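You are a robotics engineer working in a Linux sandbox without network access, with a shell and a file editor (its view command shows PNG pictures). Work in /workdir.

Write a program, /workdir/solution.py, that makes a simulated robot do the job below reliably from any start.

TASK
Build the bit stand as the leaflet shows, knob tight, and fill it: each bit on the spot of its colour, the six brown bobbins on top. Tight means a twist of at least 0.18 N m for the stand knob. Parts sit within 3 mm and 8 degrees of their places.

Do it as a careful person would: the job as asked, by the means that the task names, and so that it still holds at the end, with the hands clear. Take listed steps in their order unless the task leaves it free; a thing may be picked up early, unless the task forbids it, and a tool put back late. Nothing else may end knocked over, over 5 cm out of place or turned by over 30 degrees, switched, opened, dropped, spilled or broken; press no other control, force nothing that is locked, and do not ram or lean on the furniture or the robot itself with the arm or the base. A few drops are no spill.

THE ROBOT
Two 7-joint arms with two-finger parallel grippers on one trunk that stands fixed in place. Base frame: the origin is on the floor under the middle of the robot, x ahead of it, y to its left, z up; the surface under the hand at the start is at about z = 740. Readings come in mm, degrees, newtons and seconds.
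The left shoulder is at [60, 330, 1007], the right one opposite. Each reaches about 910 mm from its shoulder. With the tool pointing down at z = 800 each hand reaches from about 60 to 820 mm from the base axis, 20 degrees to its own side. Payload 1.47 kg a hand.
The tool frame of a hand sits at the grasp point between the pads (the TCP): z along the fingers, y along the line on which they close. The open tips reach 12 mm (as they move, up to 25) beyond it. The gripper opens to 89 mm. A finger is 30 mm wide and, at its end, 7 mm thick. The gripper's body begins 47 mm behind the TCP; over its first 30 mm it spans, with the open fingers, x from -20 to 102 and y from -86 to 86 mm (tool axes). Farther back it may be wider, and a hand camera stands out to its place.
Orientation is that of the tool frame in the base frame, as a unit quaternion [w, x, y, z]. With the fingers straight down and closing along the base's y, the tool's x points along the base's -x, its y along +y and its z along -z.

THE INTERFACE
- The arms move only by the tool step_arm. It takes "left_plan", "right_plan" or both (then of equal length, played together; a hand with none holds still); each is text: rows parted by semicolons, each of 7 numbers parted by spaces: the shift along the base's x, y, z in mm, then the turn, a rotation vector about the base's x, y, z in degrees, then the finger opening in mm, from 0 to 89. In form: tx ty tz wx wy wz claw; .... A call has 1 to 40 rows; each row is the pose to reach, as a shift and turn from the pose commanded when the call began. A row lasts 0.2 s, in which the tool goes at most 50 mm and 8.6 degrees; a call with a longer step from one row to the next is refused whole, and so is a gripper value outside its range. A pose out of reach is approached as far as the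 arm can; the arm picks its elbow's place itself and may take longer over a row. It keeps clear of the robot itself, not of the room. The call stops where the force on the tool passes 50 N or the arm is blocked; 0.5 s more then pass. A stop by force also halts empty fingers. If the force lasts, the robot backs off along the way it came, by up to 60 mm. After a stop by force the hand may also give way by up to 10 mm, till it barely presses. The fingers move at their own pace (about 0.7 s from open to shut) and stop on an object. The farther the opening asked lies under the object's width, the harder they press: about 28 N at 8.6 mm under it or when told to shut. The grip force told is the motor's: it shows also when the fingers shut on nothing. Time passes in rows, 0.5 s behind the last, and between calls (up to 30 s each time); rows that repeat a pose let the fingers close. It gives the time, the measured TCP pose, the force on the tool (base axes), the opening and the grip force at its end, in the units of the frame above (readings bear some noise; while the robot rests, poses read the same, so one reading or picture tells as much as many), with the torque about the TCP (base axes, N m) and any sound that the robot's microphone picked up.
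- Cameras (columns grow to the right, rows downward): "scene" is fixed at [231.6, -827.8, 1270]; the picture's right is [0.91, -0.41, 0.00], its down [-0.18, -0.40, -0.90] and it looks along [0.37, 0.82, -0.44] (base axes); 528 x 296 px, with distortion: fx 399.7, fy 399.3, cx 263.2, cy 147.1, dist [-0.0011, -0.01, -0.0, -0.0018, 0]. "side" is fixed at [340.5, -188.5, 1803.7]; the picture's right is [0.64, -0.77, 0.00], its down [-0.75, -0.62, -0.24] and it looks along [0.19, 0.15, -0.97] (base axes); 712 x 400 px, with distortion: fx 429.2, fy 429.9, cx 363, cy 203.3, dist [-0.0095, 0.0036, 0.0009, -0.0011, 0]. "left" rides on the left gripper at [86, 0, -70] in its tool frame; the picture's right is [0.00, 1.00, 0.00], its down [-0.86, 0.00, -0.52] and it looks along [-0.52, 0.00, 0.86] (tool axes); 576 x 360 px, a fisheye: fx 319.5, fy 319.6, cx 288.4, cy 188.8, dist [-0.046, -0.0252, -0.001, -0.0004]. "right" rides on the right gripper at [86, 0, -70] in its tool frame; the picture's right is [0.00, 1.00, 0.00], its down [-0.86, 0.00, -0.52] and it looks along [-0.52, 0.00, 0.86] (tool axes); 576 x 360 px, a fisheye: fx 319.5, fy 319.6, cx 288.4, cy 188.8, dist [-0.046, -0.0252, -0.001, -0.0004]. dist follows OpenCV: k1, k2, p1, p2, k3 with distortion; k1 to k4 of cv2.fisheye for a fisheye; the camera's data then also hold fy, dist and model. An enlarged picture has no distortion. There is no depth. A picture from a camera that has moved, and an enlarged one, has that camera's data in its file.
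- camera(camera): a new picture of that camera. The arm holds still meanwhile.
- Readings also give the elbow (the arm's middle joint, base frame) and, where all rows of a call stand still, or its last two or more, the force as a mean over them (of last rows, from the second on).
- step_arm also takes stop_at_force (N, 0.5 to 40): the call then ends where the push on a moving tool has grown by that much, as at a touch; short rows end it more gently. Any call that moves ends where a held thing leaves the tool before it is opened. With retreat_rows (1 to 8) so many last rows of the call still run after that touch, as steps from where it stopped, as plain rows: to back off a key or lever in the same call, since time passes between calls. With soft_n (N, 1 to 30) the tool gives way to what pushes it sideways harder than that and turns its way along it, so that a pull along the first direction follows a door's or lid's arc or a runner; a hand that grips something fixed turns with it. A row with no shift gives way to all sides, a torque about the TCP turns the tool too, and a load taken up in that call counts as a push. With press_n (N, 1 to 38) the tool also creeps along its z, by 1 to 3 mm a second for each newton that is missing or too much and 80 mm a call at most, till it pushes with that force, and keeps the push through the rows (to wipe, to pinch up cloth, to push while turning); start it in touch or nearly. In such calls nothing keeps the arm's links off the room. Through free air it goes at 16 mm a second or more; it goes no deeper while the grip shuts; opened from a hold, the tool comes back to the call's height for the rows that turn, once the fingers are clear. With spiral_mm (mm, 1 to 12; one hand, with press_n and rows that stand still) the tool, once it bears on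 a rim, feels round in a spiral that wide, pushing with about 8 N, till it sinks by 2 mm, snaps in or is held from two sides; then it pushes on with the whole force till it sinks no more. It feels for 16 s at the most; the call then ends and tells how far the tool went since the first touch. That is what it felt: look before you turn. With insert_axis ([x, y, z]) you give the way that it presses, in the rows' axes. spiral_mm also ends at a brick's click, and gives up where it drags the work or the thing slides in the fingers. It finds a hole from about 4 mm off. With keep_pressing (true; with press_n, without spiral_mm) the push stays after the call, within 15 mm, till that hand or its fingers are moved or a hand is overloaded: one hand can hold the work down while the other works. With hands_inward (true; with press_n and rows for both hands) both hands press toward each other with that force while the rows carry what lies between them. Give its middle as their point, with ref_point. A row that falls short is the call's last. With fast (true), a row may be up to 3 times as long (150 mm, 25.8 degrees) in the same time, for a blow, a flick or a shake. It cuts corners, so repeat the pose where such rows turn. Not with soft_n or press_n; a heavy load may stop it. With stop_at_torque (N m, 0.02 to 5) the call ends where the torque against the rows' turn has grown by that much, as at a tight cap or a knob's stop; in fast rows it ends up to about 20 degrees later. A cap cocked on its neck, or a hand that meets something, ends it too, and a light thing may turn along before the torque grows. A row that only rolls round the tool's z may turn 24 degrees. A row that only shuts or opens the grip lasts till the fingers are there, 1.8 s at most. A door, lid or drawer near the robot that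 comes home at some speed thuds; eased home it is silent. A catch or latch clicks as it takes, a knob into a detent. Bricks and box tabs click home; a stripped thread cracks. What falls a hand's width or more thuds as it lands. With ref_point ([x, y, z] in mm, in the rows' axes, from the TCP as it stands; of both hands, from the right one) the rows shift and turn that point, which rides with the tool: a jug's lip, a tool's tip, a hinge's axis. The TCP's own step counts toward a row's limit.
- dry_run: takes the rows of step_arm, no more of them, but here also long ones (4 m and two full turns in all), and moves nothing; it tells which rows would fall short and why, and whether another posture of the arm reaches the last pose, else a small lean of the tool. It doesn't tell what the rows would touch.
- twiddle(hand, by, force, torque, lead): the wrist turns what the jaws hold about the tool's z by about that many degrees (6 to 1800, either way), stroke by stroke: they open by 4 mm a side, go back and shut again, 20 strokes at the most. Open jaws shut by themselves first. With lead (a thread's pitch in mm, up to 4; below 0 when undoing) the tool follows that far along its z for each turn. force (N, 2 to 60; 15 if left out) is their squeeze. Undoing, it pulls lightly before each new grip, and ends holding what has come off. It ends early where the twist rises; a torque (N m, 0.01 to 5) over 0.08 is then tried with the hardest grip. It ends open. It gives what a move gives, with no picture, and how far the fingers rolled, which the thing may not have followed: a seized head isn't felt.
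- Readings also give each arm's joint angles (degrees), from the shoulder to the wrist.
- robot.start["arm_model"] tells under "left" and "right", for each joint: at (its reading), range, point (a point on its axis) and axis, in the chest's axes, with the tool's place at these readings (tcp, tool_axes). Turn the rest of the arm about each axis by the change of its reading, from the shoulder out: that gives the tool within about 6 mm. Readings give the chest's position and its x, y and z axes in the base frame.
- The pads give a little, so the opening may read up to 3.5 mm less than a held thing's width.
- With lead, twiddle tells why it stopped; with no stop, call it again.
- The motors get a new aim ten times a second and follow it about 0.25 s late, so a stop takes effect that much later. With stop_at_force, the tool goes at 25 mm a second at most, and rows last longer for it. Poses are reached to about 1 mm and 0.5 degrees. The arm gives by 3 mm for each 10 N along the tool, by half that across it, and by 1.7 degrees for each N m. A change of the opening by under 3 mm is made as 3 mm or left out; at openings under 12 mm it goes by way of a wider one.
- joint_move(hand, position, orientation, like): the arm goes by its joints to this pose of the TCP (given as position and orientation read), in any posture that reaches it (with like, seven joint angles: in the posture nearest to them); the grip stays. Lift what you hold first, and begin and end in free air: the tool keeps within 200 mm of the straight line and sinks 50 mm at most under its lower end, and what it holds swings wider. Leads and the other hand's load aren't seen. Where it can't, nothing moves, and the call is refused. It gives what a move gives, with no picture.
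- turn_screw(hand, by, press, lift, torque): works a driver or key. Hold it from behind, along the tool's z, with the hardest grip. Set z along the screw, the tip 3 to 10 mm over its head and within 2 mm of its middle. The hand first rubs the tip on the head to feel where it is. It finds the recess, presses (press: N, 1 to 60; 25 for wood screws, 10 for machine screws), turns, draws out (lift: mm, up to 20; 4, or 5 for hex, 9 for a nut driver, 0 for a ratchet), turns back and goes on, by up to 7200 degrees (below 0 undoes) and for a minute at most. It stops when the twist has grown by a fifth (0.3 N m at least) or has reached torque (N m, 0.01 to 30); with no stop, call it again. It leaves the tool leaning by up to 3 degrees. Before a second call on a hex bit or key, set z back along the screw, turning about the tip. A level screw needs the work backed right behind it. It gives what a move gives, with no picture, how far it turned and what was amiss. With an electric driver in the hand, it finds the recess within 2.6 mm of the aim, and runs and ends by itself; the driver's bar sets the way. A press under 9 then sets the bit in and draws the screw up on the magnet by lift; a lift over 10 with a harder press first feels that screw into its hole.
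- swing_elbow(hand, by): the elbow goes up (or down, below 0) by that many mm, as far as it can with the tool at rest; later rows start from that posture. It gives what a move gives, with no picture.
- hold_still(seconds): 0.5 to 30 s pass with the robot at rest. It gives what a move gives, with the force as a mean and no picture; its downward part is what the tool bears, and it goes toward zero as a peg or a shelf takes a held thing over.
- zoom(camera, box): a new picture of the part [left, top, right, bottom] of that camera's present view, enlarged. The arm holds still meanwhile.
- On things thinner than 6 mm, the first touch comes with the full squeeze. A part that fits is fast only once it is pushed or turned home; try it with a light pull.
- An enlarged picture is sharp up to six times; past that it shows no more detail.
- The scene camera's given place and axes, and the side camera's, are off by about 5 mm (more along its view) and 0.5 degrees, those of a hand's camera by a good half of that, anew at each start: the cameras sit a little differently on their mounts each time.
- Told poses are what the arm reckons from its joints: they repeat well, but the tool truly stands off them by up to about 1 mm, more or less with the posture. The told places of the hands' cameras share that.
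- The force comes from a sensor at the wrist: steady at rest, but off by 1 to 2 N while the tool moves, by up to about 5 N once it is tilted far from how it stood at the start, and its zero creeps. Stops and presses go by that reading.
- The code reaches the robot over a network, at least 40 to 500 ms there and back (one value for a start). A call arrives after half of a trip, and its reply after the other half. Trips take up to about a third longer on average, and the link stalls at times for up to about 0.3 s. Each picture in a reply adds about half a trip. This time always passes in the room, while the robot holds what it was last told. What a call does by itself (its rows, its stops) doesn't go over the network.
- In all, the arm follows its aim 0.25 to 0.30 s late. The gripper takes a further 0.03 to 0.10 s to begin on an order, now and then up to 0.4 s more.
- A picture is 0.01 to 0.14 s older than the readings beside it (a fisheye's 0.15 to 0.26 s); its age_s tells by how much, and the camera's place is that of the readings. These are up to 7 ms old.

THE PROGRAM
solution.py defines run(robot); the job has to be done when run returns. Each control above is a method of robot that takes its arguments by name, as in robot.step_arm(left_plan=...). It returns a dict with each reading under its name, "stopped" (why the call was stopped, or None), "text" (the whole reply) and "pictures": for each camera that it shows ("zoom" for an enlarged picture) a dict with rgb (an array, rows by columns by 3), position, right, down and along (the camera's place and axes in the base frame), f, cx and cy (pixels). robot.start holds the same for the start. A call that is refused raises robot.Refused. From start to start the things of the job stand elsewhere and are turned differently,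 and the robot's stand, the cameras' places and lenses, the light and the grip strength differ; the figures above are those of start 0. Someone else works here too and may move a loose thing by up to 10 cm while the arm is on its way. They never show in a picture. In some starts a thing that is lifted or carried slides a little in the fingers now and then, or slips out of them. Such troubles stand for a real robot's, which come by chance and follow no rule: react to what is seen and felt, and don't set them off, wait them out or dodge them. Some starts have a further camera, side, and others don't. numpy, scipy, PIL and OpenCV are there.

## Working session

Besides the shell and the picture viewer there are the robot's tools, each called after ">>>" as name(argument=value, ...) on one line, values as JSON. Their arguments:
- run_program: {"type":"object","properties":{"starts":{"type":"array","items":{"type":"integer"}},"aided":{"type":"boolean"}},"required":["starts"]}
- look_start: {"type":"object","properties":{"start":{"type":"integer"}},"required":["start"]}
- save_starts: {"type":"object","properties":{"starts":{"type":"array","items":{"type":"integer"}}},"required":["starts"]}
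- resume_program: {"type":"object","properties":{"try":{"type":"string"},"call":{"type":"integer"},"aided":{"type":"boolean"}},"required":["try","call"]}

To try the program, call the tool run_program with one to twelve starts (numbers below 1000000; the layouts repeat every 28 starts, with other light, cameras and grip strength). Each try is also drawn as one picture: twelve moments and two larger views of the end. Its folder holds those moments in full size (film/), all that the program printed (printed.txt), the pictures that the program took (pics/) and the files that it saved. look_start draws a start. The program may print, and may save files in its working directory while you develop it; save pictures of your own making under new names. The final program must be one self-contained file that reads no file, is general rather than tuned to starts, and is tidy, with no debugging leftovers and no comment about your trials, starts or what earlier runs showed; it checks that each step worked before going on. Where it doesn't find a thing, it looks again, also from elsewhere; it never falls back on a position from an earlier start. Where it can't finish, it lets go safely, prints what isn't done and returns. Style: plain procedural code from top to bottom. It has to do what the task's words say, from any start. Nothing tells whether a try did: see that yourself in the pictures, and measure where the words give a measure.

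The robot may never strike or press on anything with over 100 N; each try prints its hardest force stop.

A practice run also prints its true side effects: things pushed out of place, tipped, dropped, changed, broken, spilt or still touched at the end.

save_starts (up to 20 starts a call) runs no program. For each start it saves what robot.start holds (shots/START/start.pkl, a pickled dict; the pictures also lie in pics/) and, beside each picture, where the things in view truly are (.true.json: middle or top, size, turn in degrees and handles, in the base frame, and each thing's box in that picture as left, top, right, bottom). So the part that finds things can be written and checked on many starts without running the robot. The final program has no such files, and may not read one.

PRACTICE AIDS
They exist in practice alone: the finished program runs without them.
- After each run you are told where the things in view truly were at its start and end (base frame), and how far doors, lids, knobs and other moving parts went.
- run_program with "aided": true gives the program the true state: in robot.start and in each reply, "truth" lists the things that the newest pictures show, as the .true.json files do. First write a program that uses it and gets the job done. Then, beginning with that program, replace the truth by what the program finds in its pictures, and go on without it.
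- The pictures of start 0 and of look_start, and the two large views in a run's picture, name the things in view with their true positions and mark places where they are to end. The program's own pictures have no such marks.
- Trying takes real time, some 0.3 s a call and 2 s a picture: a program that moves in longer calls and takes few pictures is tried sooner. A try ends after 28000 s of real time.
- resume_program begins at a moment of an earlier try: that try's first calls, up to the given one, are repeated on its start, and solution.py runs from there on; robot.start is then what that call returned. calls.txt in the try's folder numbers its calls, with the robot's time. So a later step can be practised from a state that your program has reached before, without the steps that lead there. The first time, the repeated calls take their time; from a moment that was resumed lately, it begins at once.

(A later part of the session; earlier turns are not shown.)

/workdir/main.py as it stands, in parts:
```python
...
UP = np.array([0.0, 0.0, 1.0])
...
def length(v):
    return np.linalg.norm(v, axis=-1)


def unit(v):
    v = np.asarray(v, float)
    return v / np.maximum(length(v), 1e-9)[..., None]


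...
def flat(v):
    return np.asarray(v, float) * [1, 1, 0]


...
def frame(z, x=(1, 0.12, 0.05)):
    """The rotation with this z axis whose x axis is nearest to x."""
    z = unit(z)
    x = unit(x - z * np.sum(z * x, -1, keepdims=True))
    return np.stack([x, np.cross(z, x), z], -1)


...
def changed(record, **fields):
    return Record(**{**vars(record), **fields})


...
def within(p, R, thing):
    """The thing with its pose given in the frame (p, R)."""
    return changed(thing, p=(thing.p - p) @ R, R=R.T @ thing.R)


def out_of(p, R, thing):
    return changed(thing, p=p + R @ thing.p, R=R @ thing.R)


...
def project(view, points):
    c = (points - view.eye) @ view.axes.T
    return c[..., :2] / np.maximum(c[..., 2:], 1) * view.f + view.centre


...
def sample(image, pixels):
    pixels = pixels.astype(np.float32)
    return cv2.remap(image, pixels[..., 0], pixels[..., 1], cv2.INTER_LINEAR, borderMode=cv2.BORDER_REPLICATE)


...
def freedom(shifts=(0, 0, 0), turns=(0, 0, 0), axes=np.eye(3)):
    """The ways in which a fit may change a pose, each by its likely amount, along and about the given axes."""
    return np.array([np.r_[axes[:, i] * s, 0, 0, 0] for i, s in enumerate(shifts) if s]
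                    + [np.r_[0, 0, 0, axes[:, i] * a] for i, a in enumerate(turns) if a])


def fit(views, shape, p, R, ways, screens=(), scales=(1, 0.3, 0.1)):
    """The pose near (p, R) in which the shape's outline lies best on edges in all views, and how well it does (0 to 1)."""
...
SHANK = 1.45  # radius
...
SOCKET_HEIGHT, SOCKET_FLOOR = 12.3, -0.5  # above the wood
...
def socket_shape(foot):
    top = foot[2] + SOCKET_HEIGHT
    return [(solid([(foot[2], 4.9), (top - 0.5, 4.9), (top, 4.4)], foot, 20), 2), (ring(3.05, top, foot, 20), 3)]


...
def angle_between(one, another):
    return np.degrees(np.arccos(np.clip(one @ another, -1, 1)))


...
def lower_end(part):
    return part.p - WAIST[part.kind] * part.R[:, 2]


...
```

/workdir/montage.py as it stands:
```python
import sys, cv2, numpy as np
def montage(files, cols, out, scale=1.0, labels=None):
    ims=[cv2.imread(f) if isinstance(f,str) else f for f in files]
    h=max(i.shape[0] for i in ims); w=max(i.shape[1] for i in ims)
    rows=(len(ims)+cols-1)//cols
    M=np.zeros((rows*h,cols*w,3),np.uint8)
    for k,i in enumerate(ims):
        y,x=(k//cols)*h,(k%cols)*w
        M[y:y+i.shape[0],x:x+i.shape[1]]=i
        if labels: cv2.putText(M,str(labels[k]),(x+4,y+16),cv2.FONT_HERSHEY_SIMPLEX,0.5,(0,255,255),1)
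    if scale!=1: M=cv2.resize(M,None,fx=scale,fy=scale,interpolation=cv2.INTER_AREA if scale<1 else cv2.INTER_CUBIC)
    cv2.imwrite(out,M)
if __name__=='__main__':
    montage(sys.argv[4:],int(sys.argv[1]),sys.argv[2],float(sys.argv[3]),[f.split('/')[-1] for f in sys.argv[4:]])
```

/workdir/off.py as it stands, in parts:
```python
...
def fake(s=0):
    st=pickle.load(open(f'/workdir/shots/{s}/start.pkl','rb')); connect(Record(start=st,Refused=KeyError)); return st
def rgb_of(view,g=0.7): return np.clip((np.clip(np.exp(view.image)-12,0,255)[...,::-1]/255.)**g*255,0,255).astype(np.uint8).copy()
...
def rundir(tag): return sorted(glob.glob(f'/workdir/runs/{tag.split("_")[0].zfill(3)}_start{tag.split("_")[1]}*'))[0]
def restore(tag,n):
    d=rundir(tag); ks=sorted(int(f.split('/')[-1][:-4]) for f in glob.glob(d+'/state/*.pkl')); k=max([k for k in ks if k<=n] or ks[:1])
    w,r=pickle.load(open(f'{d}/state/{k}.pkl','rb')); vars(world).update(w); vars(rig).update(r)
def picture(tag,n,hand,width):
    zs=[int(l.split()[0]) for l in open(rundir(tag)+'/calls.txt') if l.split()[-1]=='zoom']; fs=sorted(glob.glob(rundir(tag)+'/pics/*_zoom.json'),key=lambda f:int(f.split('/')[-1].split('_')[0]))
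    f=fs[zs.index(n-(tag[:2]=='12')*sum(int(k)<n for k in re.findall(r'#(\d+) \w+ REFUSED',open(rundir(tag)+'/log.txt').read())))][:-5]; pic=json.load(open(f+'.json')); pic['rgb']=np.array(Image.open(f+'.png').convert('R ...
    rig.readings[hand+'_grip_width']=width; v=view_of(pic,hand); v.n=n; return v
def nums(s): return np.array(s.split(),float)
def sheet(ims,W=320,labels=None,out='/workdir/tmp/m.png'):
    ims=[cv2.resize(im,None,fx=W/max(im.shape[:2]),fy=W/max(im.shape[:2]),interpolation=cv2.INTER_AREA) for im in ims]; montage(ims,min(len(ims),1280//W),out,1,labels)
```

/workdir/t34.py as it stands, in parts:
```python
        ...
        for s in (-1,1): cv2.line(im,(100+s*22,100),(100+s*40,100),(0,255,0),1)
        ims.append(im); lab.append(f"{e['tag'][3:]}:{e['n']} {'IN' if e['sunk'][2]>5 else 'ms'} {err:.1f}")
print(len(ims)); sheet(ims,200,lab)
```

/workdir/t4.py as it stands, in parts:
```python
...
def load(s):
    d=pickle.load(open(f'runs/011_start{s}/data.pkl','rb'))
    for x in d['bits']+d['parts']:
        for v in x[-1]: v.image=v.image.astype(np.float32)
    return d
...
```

View /workdir/tmp/m.png

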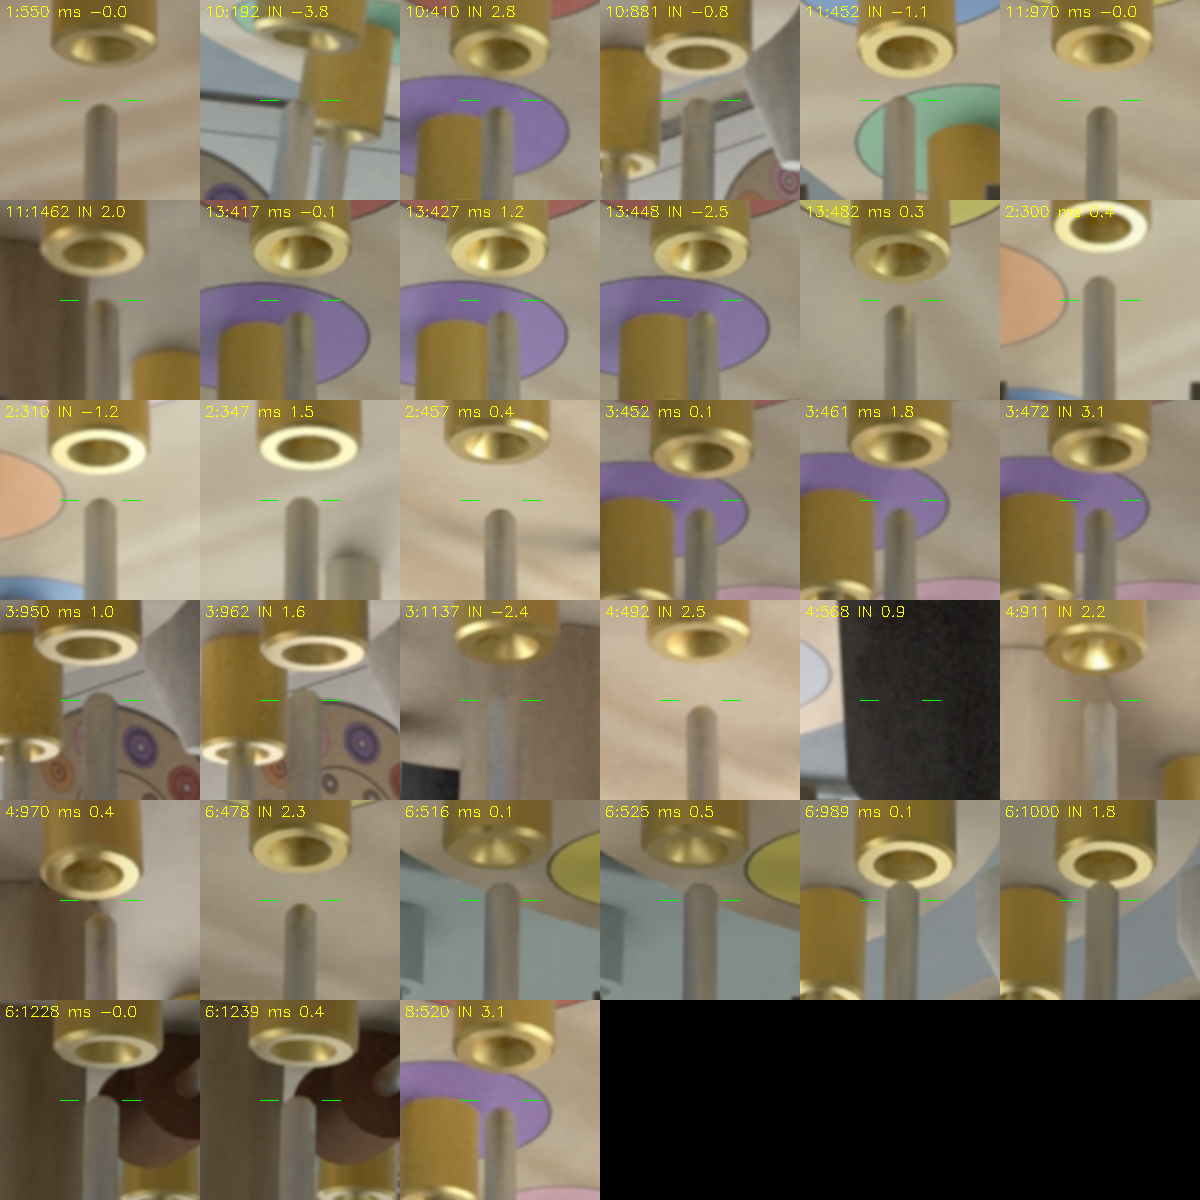

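```bash
cd /workdir; cat t31.py; echo ------; cat t32.py; echo ------; cat t33.py; cat dev.py; cat ov.py; cat lg.py; cat mm.py
```

```text
"per push: scores of tight and slid fits, side view used, outcome"
import sys,glob,re,numpy as np
from off import nums
rows=[]
for d in sorted(glob.glob(f'runs/{sys.argv[1]}_start*')):
    L=open(d+'/log.txt').read().split('\n'); kind=None; fits=[]; n=0; push=0
    for i,l in enumerate(L):
        m=re.match(r'\s+#(\d+)',l)
        if m: n=int(m[1])
        m=re.match(r'=== (\w+)',l)
        if m: kind=m[1]; push=0; fits=[]
        if 'fit side_view' in l: fits=[]; sv=float(l.split('s')[-1])
        m=re.match(r'\s+fit check_grip n\[(.*?)\] d\[(.*?)\] t\[(.*?)\] s(.*)',l)
        if m: fits.append((m[1],nums(m[2]),nums(m[3]),float(m[4])))
        m=re.match(r'\s+sunk \[(.*?)\]',l)
        if m and fits:
            s=nums(m[1]); j=i
            while True:
                nx=[k for k in range(j+1,j+3) if 'sunk' in L[k]]
                if not nx: break
                j=nx[0]
            s=nums(re.search(r'\[(.*?)\]',L[j])[1]); push+=1
            seat=[x for x in L[j:j+6] if 'seat' in x]
            side=len(fits)>4
            a,b=fits[0],fits[1]; c,e=fits[-2],fits[-1]
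            f=lambda t,s_:f'{t[3]:.2f}>{s_[3]:.2f} d{np.linalg.norm(s_[1]):.1f} t{np.linalg.norm(s_[2]):.1f}'
            print(d[9:],n,f'{kind:7s}',push,'side' if side else '----',f'{sv:.2f}',(f'{fits[2][3]:.2f}/{fits[3][3]:.2f}' if side else '         '),'|',f(a,b),'|',f(c,e),'|','IN  ' if s[2]>5 else 'miss',s,seat[0].split(kind)[1].replace('array','') if seat and s[2]>5 else '')
            fits=[]
------
"collect the close views before each push, with grip and outcome"
import sys,glob,re,numpy as np,pickle
from off import *
out=[]
for d in sorted(glob.glob(f'runs/{sys.argv[1]}_start*')):
    s=int(d.split('start')[1]); tag=f'{int(sys.argv[1])}_{s}'
    L=open(d+'/log.txt').read().split('\n'); grips=[]; views=[]; w={}; push=0; side=None
    for i,l in enumerate(L):
        m=re.match(r'\s+#(\d+) \w+ (l|r)\S* .*? w([\d.]+)',l.replace('step_arm','sa').replace('joint_move','jm'))
        if m: n=int(m[1]); w[m[2]]=float(m[3])
        m=re.match(r'=== (\w+)',l)
        if m: push=0; grips=[]
        m=re.match(r'\s+fit side_view n\[(\d+)\]',l)
        if m: side=int(m[1])
        m=re.match(r'\s+fit check_grip n\[(\d+)\]',l)
        if m and int(m[1])!=side: vn=int(m[1])
        m=re.match(r'\s+grip <kind=(\w+) p=\[(.*?)\] R=\[(.*?)\] lean=(\S+) station=(\S+) hand=(\w+)',l)
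        if m: grips.append(dict(n=vn,kind=m[1],p=nums(m[2]),z=nums(m[3]),hand=m[6],w=w.get(m[6][0]),lean=float(m[4])))
        m=re.match(r'\s+sunk \[(.*?)\]',l)
        if m and len(grips)>=2 and not any('sunk' in L[k] for k in (i+1,i+2)):
            push+=1; out.append(dict(tag=tag,n=n,push=push,first=grips[-2],second=grips[-1],side=side,sunk=nums(m[1]),pick=grips[0]))
pickle.dump(out,open(f'tmp/pushes{sys.argv[1]}.pkl','wb')); print(len(out),out[0])
------
import sys
from off import *
P=pickle.load(open('tmp/pushes021.pkl','rb')); last=None; V=[]
for e in P:
    if e['tag']!=last: fake(int(e['tag'].split('_')[1])); restore(e['tag'],100); last=e['tag']
    r={}
    for k in ('first','second'):
        g=e[k]; v=picture(e['tag'],g['n'],g['hand'],g['w']); part=out_of(v.tcp,v.tool,Record(kind=g['kind'],p=g['p'],R=frame(g['z'])))
        # crop to save memory
        c=project(v,lower_end(part)+18*part.R[:,2]).astype(int); h=int(v.f*36/length(part.p-v.eye)); lo=np.maximum(c-h,0); hi=c+h
        v=changed(v,image=v.image[lo[1]:hi[1],lo[0]:hi[0]].astype(np.float16),clear=v.clear[lo[1]:hi[1],lo[0]:hi[0]].copy(),centre=v.centre-lo)
        r[k]=(v,part)
    V.append((e,r))
pickle.dump(V,open('tmp/pushviews.pkl','wb'))
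"dev harness: logs calls, keeps views"
import sys,os,time,pickle,traceback
import numpy as np,cv2
import main as M
from off import draw,rgb_of
np.set_printoptions(precision=2,suppress=True,linewidth=220)
class Cut(BaseException): pass
class Proxy:
    def __init__(s,r): s._r=r; s.start=r.start; s.Refused=r.Refused; s.n=0; s.verbose=True; s.deadline=1e18
    def __getattr__(s,name):
        f=getattr(s._r,name)
        def g(**k):
            t=time.time(); s.n+=1
            if t>s.deadline: raise Cut('time')
            try: r=f(**k)
            except s.Refused as e:
                print(f'   #{s.n} {name} REFUSED {e}'); s.n-=1; raise
            h=k.get('hand') or k.get('camera') or ('left' if 'left_plan' in k else 'right' if 'right_plan' in k else None)
            if name not in('zoom','hold_still','camera','dry_run') and s.verbose:
                o={a:b for a,b in k.items() if a not in('hand','left_plan','right_plan','orientation','like','position')}
                n=k[h+'_plan'].count(';')+1 if name=='step_arm' else ''
                print(f"   #{s.n} {name} {h[0]}{n} {o or ''} t{r['t']:.0f} p{np.array(r[h+'_position'])} w{r[h+'_grip_width']} g{r[h+'_gripper_force']} F{np.array(r[h+'_ft_force'])} M{r[h+'_moment'][2]} J{np.array(r[h+'_joint angles']).round().astype(int)}",('STOP '+str(r['stopped'])) if r['stopped'] else '', '|'.join(l for l in r['text'].split('\n') if not l.startswith(('left_','right_','t:','chest','stopped','stops so','hardest')) and 'joints allow' not in l)[:400])
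            return r
        return g
def begin(robot):
    tag=os.path.basename(os.getcwd())
    sys.stdout=open('log.txt','w',buffering=1)
    return Proxy(robot)
def keep(name,im):
    os.makedirs('dbg',exist_ok=True); keep.n=getattr(keep,'n',0)+1
    cv2.imwrite(f'dbg/{keep.n:03d}_{name}.jpg',im,[cv2.IMWRITE_JPEG_QUALITY,90])
NAME={'barrel stone':'pink','bullet stone':'orange','ball stone':'blue','cup stone':'green','saucer stone':'grey','felt cone':'white','rubber point':'black','bristle wheel':'yellow','flap wheel':'red','buffing wheel':'purple','sanding bobbin':'brown'}
def true_pose(t):
    a=np.radians(t['yaw']-90); tl=np.radians(t['tilt']); z=np.array([np.cos(a)*np.sin(tl),np.sin(a)*np.sin(tl),np.cos(tl)])
    return np.array(t['centre'])-z*t['size'][2]/2,M.frame(z)
def truths(s):
    import glob,json
    seen={}
    for f in glob.glob(f'/workdir/shots/{s}/**/*.true.json',recursive=True):
        d=json.load(open(f))
        for t in (d if isinstance(d,list) else d['things']): seen[t['name'],tuple(t['centre'])]=t
    return list(seen.values())
def start_no(): return int(os.path.basename(os.getcwd()).split('start')[1].split('_')[0])
"ov.py run [starts]: one-line-per-job overview"
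import sys,glob,re
for d in sorted(glob.glob(f'/workdir/runs/{sys.argv[1].zfill(3)}_start*'),key=lambda d:int(d.split('start')[1].split('_')[0])):
    if sys.argv[2:] and d.split('start')[1] not in sys.argv[2:]: continue
    o=''; tb=False; last=None
    for l in open(d+'/log.txt'):
        l=l.rstrip()
        m=re.match(r'=== (\w+).* call (\d+)',l)
        if m: o+=(f' {m[1]}' if m[1]!=last else '')+f'@{m[2]}'; last=m[1]
        elif l.startswith('Traceback'): tb=True
        elif l.startswith('END'): o+=' '+l
        elif l and not l.startswith((' ','TRY','not done')) and not l.startswith('During') and not (tb and l.startswith('main.')): o+=' ['+re.sub(r'^\w+( bit| bobbin)?: (the )?','',l)[:70]+']'
    print(d.split('/')[-1],o,'\n')
"lg.py run_start lo hi : compact log between calls"
import sys,glob,re
d=sorted(glob.glob(f'/workdir/runs/{sys.argv[1].split("_")[0].zfill(3)}_start{sys.argv[1].split("_")[1]}*'))[0]
rs=[tuple(map(int,a.split('-'))) for a in sys.argv[2:]]; n=0
for l in open(d+'/log.txt'):
    m=re.match(r'\s+#(\d+)',l)
    if m: n=int(m[1])
    if any(a<=n<=b for a,b in rs):
        l=re.sub(r'\w+ joints allow.*?\]','',l); l=re.sub(r'; the commanded pose is now.*','',l); l=re.sub(r'\s+',' ',l).replace('[ ','[').replace('step_arm','sa').replace('joint_move','jm').replace('stop_at_force','saf').replace('stopped in row','row').replace('the force on the tool changed by as much as was asked','touch')
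        l=re.sub(r'\((left|right) hand\)','',l)
        print(l[:260])
"mm.py run_start n1 n2 ... : montage of dbg pictures (prefix match or a-b range) -> tmp/m.png"
import sys,glob,os,cv2,numpy as np
d=sorted(glob.glob(f'/workdir/runs/{sys.argv[1].split("_")[0].zfill(3)}_start{sys.argv[1].split("_")[1]}*'))[0]
fs=sorted(glob.glob(d+'/dbg/*.jpg')); sel=[]; W=int(os.environ.get('W',320)); 
for a in sys.argv[2:]:
    name=None
    if ':' in a: a,name=a.split(':')
    lo,hi=map(int,a.split('-')) if '-' in a else (int(a),int(a))
    sel+=[f for f in fs if lo<=int(os.path.basename(f)[:4])<=hi and (not name or name in os.path.basename(f))]
cols=min(len(sel),1280//W); rows=-(-len(sel)//cols); M=np.zeros((rows*W,cols*W,3),np.uint8)
for k,f in enumerate(sel):
    im=cv2.imread(f); s=W/max(im.shape[:2]); im=cv2.resize(im,None,fx=s,fy=s,interpolation=cv2.INTER_AREA if s<1 else cv2.INTER_CUBIC)[:W,:W]
    y,x=k//cols*W,k%cols*W; M[y:y+im.shape[0],x:x+im.shape[1]]=im; cv2.putText(M,os.path.basename(f)[:-4],(x+3,y+13),0,0.45,(0,255,255),1)
cv2.imwrite('/workdir/tmp/m.png',M); print(len(sel))
```

```bash
cd /workdir; cat > t35.py <<'E'
from off import *
V=pickle.load(open('tmp/pushviews.pkl','rb')); ims=[];lab=[]
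def tip_marks(view,part,shifts):
    "evidence that the shank ends this far beyond where thought"
    axis=part.R[:,2]; tip=lower_end(part); sight=unit(tip-view.eye); side=unit(np.cross(axis,sight)); down=np.cross(side,sight); down*=-np.sign(down@axis)
    s=np.arange(-7,7.01,.1)
    def at(a,b): return sample(view.image,project(view,tip+(s[:,None]+np.asarray(a))[...,None]*down+np.asarray(b)[None,:,None]*side))
    def clear(d): d=length(d); return d/(d+.1)
    walls=np.minimum(*[clear(at([0,0],[k*(SHANK-.3),k*(SHANK+.3)])[:,0]-at([0,0],[k*(SHANK-.3),k*(SHANK+.3)])[:,1]) for k in(-1,1)])
    walls=np.mean([clear(at([0],[k*(SHANK-.3)])[:,0]-at([0],[k*(SHANK+.3)])[:,0]) for k in(-1,1)],0)
    b=np.array([-1.15,-.8,-.4,0,.4,.8,1.15]); a=np.array([-.35,0,.2,.27,.2,0,-.35])
    n=unit(np.c_[np.array([.6,.8,.95,1,.95,.8,.6]),np.array([-.8,-.6,-.3,0,.3,.6,.8])])
    cap=clear(at(a-.3*n[:,0],b-.3*n[:,1])-at(a+.3*n[:,0],b+.3*n[:,1])).mean(1)
    before=np.convolve(walls,np.r_[np.zeros(38),np.ones(23)]/23,'same'); after=np.convolve(walls,np.r_[np.ones(23),np.zeros(38)]/23,'same')
    return s,cap+before-after,down
rows=[]
for e,r in V:
    out=[]
    for k in('first','second'):
        v,part=r[k]; v.image=v.image.astype(np.float32)
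        if k=='first': part=out_of(v.tcp,v.tool,within(r['second'][0].tcp,r['second'][0].tool,r['second'][1]))
        s,m,down=tip_marks(v,part,None); m=m-(s/3)**2*.1; m[abs(s)>3.9]=-1; out.append(m)
    both=(out[0]+out[1])/2; d=s[both.argmax()]
    onward=unit(flat(lower_end(part)-v.eye)); err=e['sunk']@onward; sight=unit(lower_end(part)-v.eye); el=np.arcsin(-sight[2])
    inn=e['sunk'][2]>5
    rows.append((e['tag'],e['n'],e['second']['kind'],e['push'],inn,s[out[0].argmax()],s[out[1].argmax()],d,both.max(),err,e['sunk'][2],np.degrees(el),angle_between(part.R[:,2],UP)))
pickle.dump(rows,open('tmp/tiprows.pkl','wb'))
A=np.array([r[3:] for r in rows],float)
print('n',len(A),'agree',np.mean(abs(A[:,2]-A[:,3])<.35),'d pct',np.percentile(A[:,4],[2,10,25,50,75,90,98]),'score',np.percentile(A[:,5],[2,10,50]),'elev',np.percentile(A[:,8],[2,50,98]))
I=A[:,1]>0; print('sunk z in',np.percentile(A[I,7],[2,10,25,50,75,90,98]))
X=np.c_[np.ones(I.sum()),A[I,4],A[I,7]-12.8]; c=np.linalg.lstsq(X,A[I,6],rcond=None)[0]; print('err ~',c,'res',np.std(A[I,6]-X@c),'raw',np.std(A[I,6]))
for r in rows:
    if not r[4] or abs(r[7]-np.median(A[:,4]))>.7 or abs(r[9])>1.9 or r[3]>1 or abs(r[10]-12.8)>1.2: print('%-6s %5d %-7s #%d %s  d1 %.1f d2 %.1f d %.1f q %.2f | err %.1f z %.1f el %.0f'%(r[:4]+('IN' if r[4] else 'ms',)+r[5:12]))
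E
python t35.py
```

```text
n 187 agree 0.7593582887700535 d pct [-1.4  -0.5  -0.15 -0.    0.1   0.24  1.76] score [0.77 0.91 1.25] elev [16.95 26.   36.07]
sunk z in [12.07 12.45 12.71 12.99 13.26 13.56 13.77]
err ~ [ 0.53 -0.06 -0.48] res 0.9400406852834866 raw 0.9683587843553001
21_1      96 grey    #1 IN  d1 -1.6 d2 -1.4 d -1.6 q 1.41 | err 0.3 z 12.3 el 20
21_1     550 red     #1 ms  d1 -0.5 d2 -0.5 d -0.5 q 1.44 | err -0.0 z 0.0 el 21
21_1     559 red     #2 IN  d1 -0.5 d2 -0.6 d -0.6 q 1.48 | err 1.9 z 13.3 el 21
21_10    192 blue    #1 IN  d1 -0.1 d2 -0.1 d -0.1 q 1.06 | err -3.8 z 11.4 el 13
21_10    410 red     #1 IN  d1 -0.7 d2 -1.0 d -0.9 q 1.17 | err 2.8 z 12.6 el 30
21_10    597 white   #1 IN  d1 2.3 d2 -0.4 d 2.5 q 0.86 | err 0.7 z 11.3 el 29
21_10    822 brown   #1 IN  d1 2.7 d2 0.1 d 2.8 q 0.74 | err 0.9 z 13.0 el 30
21_11    970 yellow  #1 ms  d1 -0.9 d2 -0.7 d -0.8 q 1.38 | err -0.0 z -0.8 el 27
21_11    981 yellow  #2 IN  d1 0.3 d2 0.1 d 0.2 q 1.42 | err 0.1 z 12.8 el 26
21_11   1462 brown   #1 IN  d1 -0.2 d2 -0.1 d -0.1 q 1.02 | err 2.0 z 12.4 el 26
21_13    417 red     #1 ms  d1 -1.3 d2 -1.5 d -1.4 q 1.25 | err -0.1 z -0.6 el 31
21_13    427 red     #2 ms  d1 -1.2 d2 -1.4 d -1.4 q 1.26 | err 1.2 z -0.8 el 31
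21_13    437 red     #3 ms  d1 1.0 d2 -1.3 d -1.3 q 1.19 | err 1.2 z -0.3 el 29
21_13    448 red     #4 IN  d1 -1.3 d2 -1.4 d -1.3 q 1.26 | err -2.5 z 12.1 el 29
21_13    482 yellow  #1 ms  d1 -0.7 d2 -0.8 d -0.7 q 1.42 | err 0.3 z -0.5 el 31
21_13    492 yellow  #2 IN  d1 -0.1 d2 -0.4 d -0.3 q 1.39 | err 1.7 z 12.5 el 31
21_2     300 pink    #1 ms  d1 2.1 d2 1.9 d 1.9 q 1.50 | err 0.4 z -0.2 el 30
21_2     310 pink    #2 IN  d1 -0.1 d2 -0.2 d -0.1 q 1.48 | err -1.2 z 13.8 el 26
21_2     347 purple  #1 ms  d1 -0.1 d2 -0.2 d -0.1 q 1.46 | err 1.5 z 0.9 el 24
21_2     357 purple  #2 IN  d1 0.1 d2 0.1 d 0.1 q 1.60 | err -1.8 z 13.4 el 22
21_2     457 yellow  #1 ms  d1 2.3 d2 -0.9 d -0.9 q 1.29 | err 0.4 z -0.7 el 22
21_2     475 yellow  #2 IN  d1 3.5 d2 -0.0 d -0.0 q 1.27 | err 1.0 z 12.8 el 22
21_3     452 red     #1 ms  d1 -1.0 d2 -1.1 d -1.1 q 1.14 | err 0.1 z -0.3 el 26
21_3     461 red     #2 ms  d1 -1.2 d2 -1.1 d -1.2 q 1.29 | err 1.8 z 0.3 el 26
21_3     472 red     #3 IN  d1 -1.1 d2 -1.1 d -1.1 q 1.29 | err 3.1 z 12.6 el 26
21_3     950 brown   #1 ms  d1 0.4 d2 0.5 d 0.5 q 0.89 | err 1.0 z 1.0 el 19
21_3     962 brown   #2 IN  d1 2.9 d2 1.0 d 3.1 q 0.84 | err 1.6 z 14.2 el 19
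21_3    1137 brown   #1 IN  d1 0.5 d2 0.1 d 0.1 q 0.87 | err -2.4 z 13.7 el 21
21_4     492 yellow  #1 IN  d1 -0.7 d2 -0.8 d -0.7 q 1.51 | err 2.5 z 13.1 el 24
21_4     568 white   #1 IN  d1 -0.1 d2 -2.5 d -0.3 q 0.92 | err 0.9 z 14.6 el 24
21_4     911 brown   #1 IN  d1 -0.0 d2 -0.4 d -0.3 q 0.87 | err 2.2 z 13.2 el 27
21_4     970 brown   #1 ms  d1 -1.4 d2 -1.4 d -1.4 q 1.14 | err 0.4 z -1.1 el 31
21_4     981 brown   #2 IN  d1 -2.2 d2 -2.5 d -2.5 q 1.06 | err 0.9 z 12.1 el 26
21_6     478 yellow  #1 IN  d1 -0.5 d2 -0.7 d -0.6 q 1.43 | err 2.3 z 12.1 el 27
21_6     516 black   #1 ms  d1 1.5 d2 1.3 d 1.4 q 1.17 | err 0.1 z 0.2 el 21
21_6     525 black   #2 ms  d1 0.8 d2 1.3 d 1.2 q 1.25 | err 0.5 z 0.3 el 21
21_6     534 black   #3 ms  d1 1.3 d2 1.2 d 1.3 q 1.39 | err 2.5 z 0.1 el 19
21_6     543 black   #4 ms  d1 1.4 d2 1.4 d 1.4 q 1.39 | err -1.2 z 0.2 el 19
21_6     552 black   #5 ms  d1 1.8 d2 1.4 d 1.6 q 1.32 | err 1.0 z 0.2 el 19
21_6     561 black   #6 ms  d1 1.5 d2 1.4 d 1.4 q 1.42 | err 0.2 z 0.6 el 20
21_6     989 brown   #1 ms  d1 1.7 d2 1.7 d 1.7 q 1.18 | err 0.1 z 0.6 el 29
21_6    1000 brown   #2 IN  d1 1.8 d2 1.7 d 1.7 q 1.11 | err 1.8 z 13.8 el 29
21_6    1228 brown   #1 ms  d1 0.3 d2 0.3 d 0.3 q 1.09 | err -0.0 z 0.9 el 18
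21_6    1239 brown   #2 ms  d1 0.2 d2 0.1 d 0.1 q 0.87 | err 0.4 z 0.9 el 18
21_6    1250 brown   #3 ms  d1 0.2 d2 -0.0 d 0.1 q 0.92 | err 1.9 z 0.6 el 17
21_6    1260 brown   #4 ms  d1 0.2 d2 0.2 d 0.2 q 1.08 | err -0.6 z 0.7 el 16
21_6    1270 brown   #5 ms  d1 0.4 d2 0.5 d 0.4 q 0.91 | err 1.7 z 0.7 el 16
21_6    1278 brown   #6 ms  d1 0.4 d2 0.3 d 0.3 q 0.94 | err 0.6 z 0.7 el 18
21_8     520 red     #1 IN  d1 -1.2 d2 -1.1 d -1.2 q 1.30 | err 3.1 z 12.7 el 27
```

```bash
cd /workdir; python lg.py 21_13 406-454 | grep -v "fit \|grip" | cut -c1-200; W=420 python mm.py 21_13 444-452
```

```text
 #406 sa l6 t794 p[441.1 270.1 975.4] w18.5 g28.3 F[0.2 -0.5 -0.3] M-0.01 J[34 28 -6 93 -30 118 149] 
 #407 jm l t796 p[543.5 160.4 987. ] w18.5 g28.1 F[0.1 0.3 0.4] M0.02 J[23 34 -1 65 -6 108 104] 
 #408 jm l t798 p[635.8 89. 975. ] w18.5 g27.6 F[0.2 0.1 0.6] M0.0 J[12 48 5 47 18 98 59] 
 #409 sa l6 {'saf': 5} t803 p[660.4 84.1 873.1] w18.5 g28.3 F[0.4 -0.4 0.2] M-0.04 J[12 57 5 47 18 89 56] 
 #413 sa l1 {'saf': 4} t807 p[660.2 83.2 836.7] w18.5 g28.2 F[0. -0.3 0.4] M-0.02 J[12 58 5 51 18 85 54] 
 #416 sa l1 t809 p[661. 83.8 835.6] w18.5 g27.3 F[0.1 -0.1 0.4] M-0.01 J[12 58 5 51 18 85 54] 
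 #417 sa l34 {'saf': 9, 'soft_n': 1.5} t817 p[660.7 83.4 831.7] w18.5 g28.5 F[0.1 -0.1 0.7] M0.01 J[12 59 5 51 18 85 54] 
 sunk [0.01 0.07 -0.61] 
 #418 sa l2 t818 p[660.4 84.1 872.7] w18.5 g28.3 F[0. -0.1 0.2] M0.01 J[12 57 5 47 18 90 56] 
 #422 sa l1 {'saf': 4} t822 p[660.7 82.9 836.2] w18.5 g27.9 F[0. -0.1 0.2] M0.01 J[12 59 5 50 18 85 54] 
 #425 sa l1 t824 p[660.2 83.3 834.4] w18.5 g27.6 F[-0.5 -0.3 -0.1] M0.01 J[12 59 5 51 18 85 54] 
 #426 sa l1 t825 p[661.5 84.2 834.6] w18.5 g28.0 F[0.1 0. 0.3] M-0.01 J[12 59 5 50 18 85 54] 
 #427 sa l33 {'saf': 9, 'soft_n': 1.5} t832 p[661.3 84.2 831.6] w18.5 g27.9 F[-0.3 0. 2.8] M0.01 J[12 59 5 50 18 85 54] 
 sunk [-0.75 -0.93 -0.83] 
 #428 sa l2 t833 p[660.8 84. 871. ] w18.5 g28.2 F[-0.4 -0.2 -0.3] M0.01 J[12 58 5 47 18 90 56] 
 #432 sa l1 {'saf': 4} t837 p[661.7 83.5 835.9] w18.5 g27.6 F[-0.2 -0.1 0.1] M0.01 J[12 61 5 46 18 88 54] 
 #435 sa l1 t839 p[664. 86.2 835.5] w18.5 g27.9 F[-0.2 -0.2 0.1] M0.01 J[11 62 5 45 18 89 54] 
 #436 sa l1 t840 p[663.4 84.9 834.2] w18.5 g27.9 F[0.1 -0.1 0.5] M0.0 J[12 62 5 45 18 88 54] 
 #437 sa l32 {'saf': 9, 'soft_n': 1.5} t847 p[662.7 85.4 830.9] w18.5 g28.4 F[0.5 -0.3 2.7] M0.02 J[11 62 5 46 18 88 54] 
 sunk [-0.74 -1. -0.28] 
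 #438 sa l2 t848 p[661.6 84.9 871.7] w18.5 g28.3 F[-0.2 -0.1 0.2] M0.0 J[11 60 6 42 18 93 56] 
 #442 sa l1 {'saf': 4} t852 p[662.7 84.5 836. ] w18.5 g28.8 F[-0.1 0.2 0.3] M0.02 J[12 62 5 46 18 88 54] 
 #445 sa l1 t855 p[661. 83. 834.3] w18.5 g27.7 F[-0.1 0. 0. ] M0.01 J[12 61 5 47 18 88 54] 
 #446 sa l33 {'saf': 9, 'soft_n': 1.5} t862 p[659.9 83.1 825.8] w18.5 g28.1 F[-0.3 0.2 0.7] M0.03 J[12 61 5 48 18 86 54] 
 sunk [1.82 1.01 4.54] 
 #447 sa l12 {'saf': 9, 'soft_n': 1.5} t865 p[659.8 83. 821.3] w18.5 g27.8 F[-1.9 -1.1 0.7] M0.02 J[12 61 6 48 19 86 54] 
 sunk [2.05 1.26 8.96] 
 #448 sa l9 {'saf': 9, 'soft_n': 1.5} t867 p[659.6 83.3 818.1] w18.5 g28.3 F[-0.8 -0.7 1.3] M0.02 J[11 62 6 48 19 86 53] STOP row 9 : touch; the commanded pose now lies on the row's line, as far along
 sunk [2.37 1.2 12.07] 
 #449 sa l3 t869 p[659.5 83.3 818.1] w25.2 g0.0 F[-0.2 0.3 0.1] M0.04 J[11 62 6 48 19 86 53] 
 #450 sa l1 t870 p[659.5 83.8 841.8] w25.2 g0.0 F[-0.2 0.3 0.3] M0.03 J[11 60 6 47 19 88 54] 
 seat red (array([-3.07, -1.59, 0.07]), 0.72) 
 #453 sa l6 t874 p[631.4 90.5 974.9] w25.2 g0.0 F[-0.1 0.4 0.4] M0.02 J[10 48 6 46 19 100 59] 
=== yellow bit call 453 t874 real 1031 cpu 47 
 #454 sa l3 t876 p[631.8 90.3 975.8] w88.9 g0.0 F[-0.2 0.6 0.3] M0.05 J[10 49 6 46 19 100 59] 
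2
```

View /workdir/tmp/m.png

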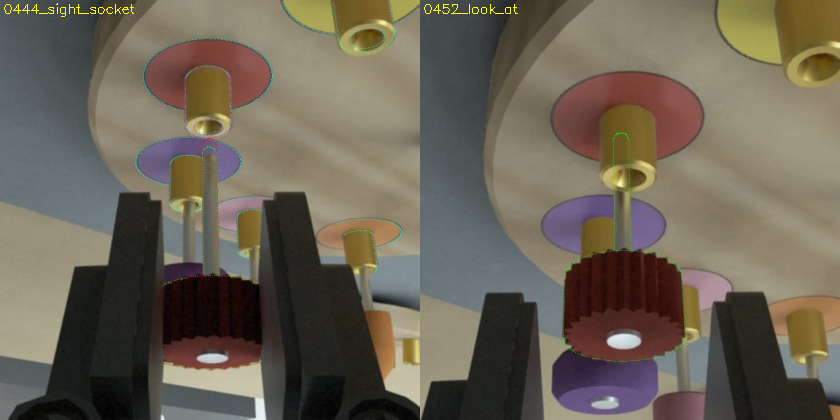

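```bash
cd /workdir; grep -h "seat " runs/021_start*/log.txt | grep -v "spacer\|tier\|knob\|None" | python -c "
import sys,re,numpy as np
A=np.array([[float(x) for x in re.search(r'\[(.*?)\]',l)[1].split(',')]+[float(l.strip().rstrip(')').split(',')[-1])] for l in sys.stdin])
r=np.hypot(A[:,0],A[:,1]); print(len(A),np.percentile(r,[50,75,90,95,98,100]),np.percentile(A[:,2],[0,2,10,50,90,98,100])); print(A[np.argsort(-r)[:12]])"; grep -n "red\|flap" runs/021_start13/printed.txt | head; ls runs/021_start13; python lg.py 21_6 1218-1282 | grep -v "fit " | cut -c1-170 | grep "sunk\|grip\|soft"
```

```text
159 [0.68410526 1.12269711 1.54983505 1.79253098 2.03452617 3.45731109] [-11.28    -0.84    -0.602   -0.21     0.378    0.7684   1.29  ]
[[-3.07 -1.59  0.07  0.72]
 [ 1.14 -2.01 -0.21  0.74]
 [ 1.16  1.89  0.34  0.72]
 [ 0.95  1.8  -0.23  0.67]
 [ 0.35 -2.   -0.16  0.87]
 [-0.51  1.82 -0.    0.76]
 [-0.04 -1.88 -0.29  0.85]
 [ 0.66  1.69  0.3   0.79]
 [ 0.86  1.57  0.76  0.73]
 [ 1.13  1.28 -0.43  0.75]
 [-1.43  0.93 -0.36  0.69]
 [-1.1   1.22  0.54  0.82]]
calls.txt
dbg
film
film.png
log.txt
pics
printed.txt
solution.py
state
 grip <kind=brown p=[-14.39 0.25 23.85] R=[-0.62 0.01 -0.78] lean=35 station=0.00 hand=right> 
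 grip <kind=brown p=[-14.41 0.13 23.83] R=[-0.62 -0. -0.78] lean=35 station=0.00 hand=right> 
 #1227 sa r36 {'saf': 9, 'soft_n': 1.5} t2558 p[586.9 6.4 869.9] w12.3 g28.2 F[-1. -0.1 2.4] M0.07 J[49 34 -6 92 -42 58 -70] 
 sunk [0.08 -0.07 0.86] 
 #1228 sa r21 {'saf': 9, 'soft_n': 1.5} t2563 p[586.5 6.2 869.7] w12.3 g28.2 F[-1.5 0.5 5.2] M0.07 J[49 34 -6 93 -43 58 -69] 
 sunk [-0.09 -0.07 0.88] 
 grip <kind=brown p=[-14.5 -0.28 23.88] R=[-0.63 -0.01 -0.78] lean=35 station=0.00 hand=right> 
 grip <kind=brown p=[-14.48 -0.3 23.91] R=[-0.63 -0.02 -0.78] lean=35 station=0.00 hand=right> 
 #1238 sa r33 {'saf': 9, 'soft_n': 1.5} t2580 p[586.3 7.9 869.4] w12.3 g28.1 F[-1.4 0. 2.8] M0.08 J[49 35 -6 90 -42 60 -70] 
 sunk [0.32 -0.02 0.92] 
 #1239 sa r21 {'saf': 9, 'soft_n': 1.5} t2585 p[585.9 8.1 869.2] w12.3 g27.7 F[-1.3 0.3 5.2] M0.1 J[49 35 -6 91 -43 60 -69] 
 sunk [0.33 -0.18 0.93] 
 grip <kind=brown p=[-14.44 -0.25 23.82] R=[-0.63 -0.02 -0.77] lean=35 station=0.00 hand=right> 
 grip <kind=brown p=[-14.43 -0.23 23.84] R=[-0.63 -0.01 -0.78] lean=35 station=0.00 hand=right> 
 #1250 sa r35 {'saf': 9, 'soft_n': 1.5} t2603 p[584.9 9. 869.2] w12.3 g27.9 F[-1.5 0.2 3.1] M0.1 J[49 35 -5 91 -44 60 -68] 
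 sunk [1.66 -0.94 0.58] 
 grip <kind=brown p=[-14.66 -0.23 23.98] R=[-0.63 -0.01 -0.78] lean=35 station=0.00 hand=right> 
 grip <kind=brown p=[-14.59 -0.05 24.06] R=[-0.63 -0.01 -0.78] lean=35 station=0.00 hand=right> 
 #1260 sa r32 {'saf': 9, 'soft_n': 1.5} t2620 p[586.2 7.8 869.3] w12.3 g27.8 F[-1.2 -0.1 2.7] M0.13 J[49 35 -5 91 -44 60 -68] 
 sunk [-0.25 0.65 0.71] 
 grip <kind=brown p=[-14.73 -0.22 24.05] R=[-0.63 -0. -0.78] lean=35 station=0.00 hand=right> 
 grip <kind=brown p=[-14.7 -0.15 24.08] R=[-0.62 -0.01 -0.78] lean=35 station=0.00 hand=right> 
 #1270 sa r31 {'saf': 9, 'soft_n': 1.5} t2636 p[584.6 8. 869.8] w12.3 g27.8 F[-0.7 -0.1 1. ] M0.12 J[48 35 -4 91 -44 60 -69] 
 sunk [2.21 -0.18 0.7 ] 
 grip <kind=brown p=[-14.88 -0.04 24.17] R=[-0.63 0. -0.78] lean=35 station=0.00 hand=right> 
 grip <kind=brown p=[-14.84 -0.2 24.2 ] R=[-0.62 -0.01 -0.78] lean=35 station=0.00 hand=right> 
 #1278 sa r34 {'saf': 9, 'soft_n': 1.5} t2651 p[586.5 8.4 869.8] w12.3 g27.4 F[-1.5 -0.2 2.9] M0.09 J[47 35 -4 91 -44 60 -69] 
 sunk [0.21 -0.72 0.74] 
```

```bash
cd /workdir; cat > t36.py <<'E'
"collect crops of the socket's mouth after release (seated) and before the push (empty)"
from off import *
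P=pickle.load(open('tmp/pushes021.pkl','rb')); V=pickle.load(open('tmp/pushviews.pkl','rb')); last=None; out=[]
def crop(v,point,mm=12):
    c=project(v,point).astype(int); h=int(v.f*mm/length(point-v.eye)); lo=np.maximum(c-h,0); hi=c+h
    return changed(v,image=v.image[lo[1]:hi[1],lo[0]:hi[0]].astype(np.float32),clear=v.clear[lo[1]:hi[1],lo[0]:hi[0]].copy(),centre=v.centre-lo)
for e,r in V:
    if e['sunk'][2]<5: continue
    if e['tag']!=last: fake(int(e['tag'].split('_')[1])); restore(e['tag'],100); last=e['tag']; L=open(rundir(e['tag'])+'/log.txt').read()
    v2,part=r['second']; v2.image=v2.image.astype(np.float32)
    m=re.search(r'#%d step_arm .*? p\[(.*?)\]'%e['n'],L); p=nums(m[1])
    mouth=p+(lower_end(part)-v2.tcp)+e['sunk']
    try: v=picture(e['tag'],e['n']+4,e['second']['hand'],e['second']['w']+5)
    except Exception as x: print(e['tag'],e['n'],x); continue
    res=[]
    for view in (v2,v):
        mo,_,sc=fit([view],socket_shape(-SOCKET_HEIGHT*UP),mouth,np.eye(3),freedom((1,1,0),axes=frame(mouth-view.eye)),(),(1,.3))
        res.append((crop(view,mo),mo,sc))
    out.append((e,res))
pickle.dump(out,open('tmp/mouths.pkl','wb')); print(len(out))
ims=[];lab=[]
for e,res in out[::2]+[o for o in out if (o[0]['tag'],o[0]['n']) in (('21_13',448),('21_3',962),('21_6',1000))]:
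    v,mo,sc=res[1]; c=project(v,mo); h=v.f*7/length(mo-v.eye); k=60/h
    ims.append(cv2.warpAffine(rgb_of(v,.8),np.array([[k,0,60-k*c[0]],[0,k,60-k*c[1]]]),(120,120),flags=cv2.INTER_CUBIC)); lab.append(f"{e['tag'][3:]}:{e['n']}")
sheet(ims,120,lab)
E
python t36.py
```

```text
21_0 120 124 is not in list
21_0 183 187 is not in list
21_0 218 222 is not in list
21_0 489 493 is not in list
21_0 548 552 is not in list
21_0 876 880 is not in list
21_0 973 977 is not in list
21_1 559 563 is not in list
21_1 691 695 is not in list
21_1 966 970 is not in list
21_1 1005 1009 is not in list
21_10 99 103 is not in list
21_10 137 141 is not in list
21_10 508 512 is not in list
21_10 822 826 is not in list
21_10 881 885 is not in list
21_10 917 921 is not in list
21_10 1012 1016 is not in list
21_10 1074 1078 is not in list
21_11 97 101 is not in list
21_11 452 456 is not in list
21_11 1015 1019 is not in list
21_11 1081 1085 is not in list
21_11 1326 1330 is not in list
21_11 1364 1368 is not in list
21_13 123 127 is not in list
21_13 161 165 is not in list
21_13 223 227 is not in list
21_13 492 496 is not in list
21_13 552 556 is not in list
21_13 616 620 is not in list
21_13 936 940 is not in list
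21_13 1060 1064 is not in list
21_13 1249 1253 is not in list
21_2 97 101 is not in list
21_2 135 139 is not in list
21_2 171 175 is not in list
21_2 237 241 is not in list
21_2 419 423 is not in list
21_2 513 517 is not in list
21_3 124 128 is not in list
21_3 195 199 is not in list
21_3 254 258 is not in list
21_3 317 321 is not in list
21_3 393 397 is not in list
21_3 557 561 is not in list
21_3 618 622 is not in list
21_3 883 887 is not in list
21_3 962 966 is not in list
21_3 1096 1100 is not in list
21_3 1137 1141 is not in list
21_3 1199 1203 is not in list
21_4 123 127 is not in list
21_4 159 163 is not in list
21_4 228 232 is not in list
21_4 367 371 is not in list
21_4 492 496 is not in list
21_4 529 533 is not in list
21_4 568 572 is not in list
21_4 805 809 is not in list
21_4 1128 1132 is not in list
21_6 125 129 is not in list
21_6 187 191 is not in list
21_6 223 227 is not in list
21_6 688 692 is not in list
21_6 952 956 is not in list
21_6 1000 1004 is not in list
21_6 1191 1195 is not in list
21_6 1323 1327 is not in list
21_6 1448 1452 is not in list
21_7 320 324 is not in list
21_7 355 359 is not in list
21_7 418 422 is not in list
21_8 240 244 is not in list
21_8 275 279 is not in list
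21_8 397 401 is not in list
21_8 557 561 is not in list
21_9 131 135 is not in list
21_9 193 197 is not in list
82
```

```bash
cd /workdir; python - <<'E'
s=open('t36.py').read()
s=s.replace("try: v=picture(e['tag'],e['n']+4,","n=min(int(f.split('/')[-1][:4]) for f in glob.glob(rundir(e['tag'])+'/dbg/*look_at*') if int(f.split('/')[-1][:4])>e['n'])\n    try: v=picture(e['tag'],n,")
open('t36.py','w').write(s)
E
python t36.py | tail -5
```

```text
161
```

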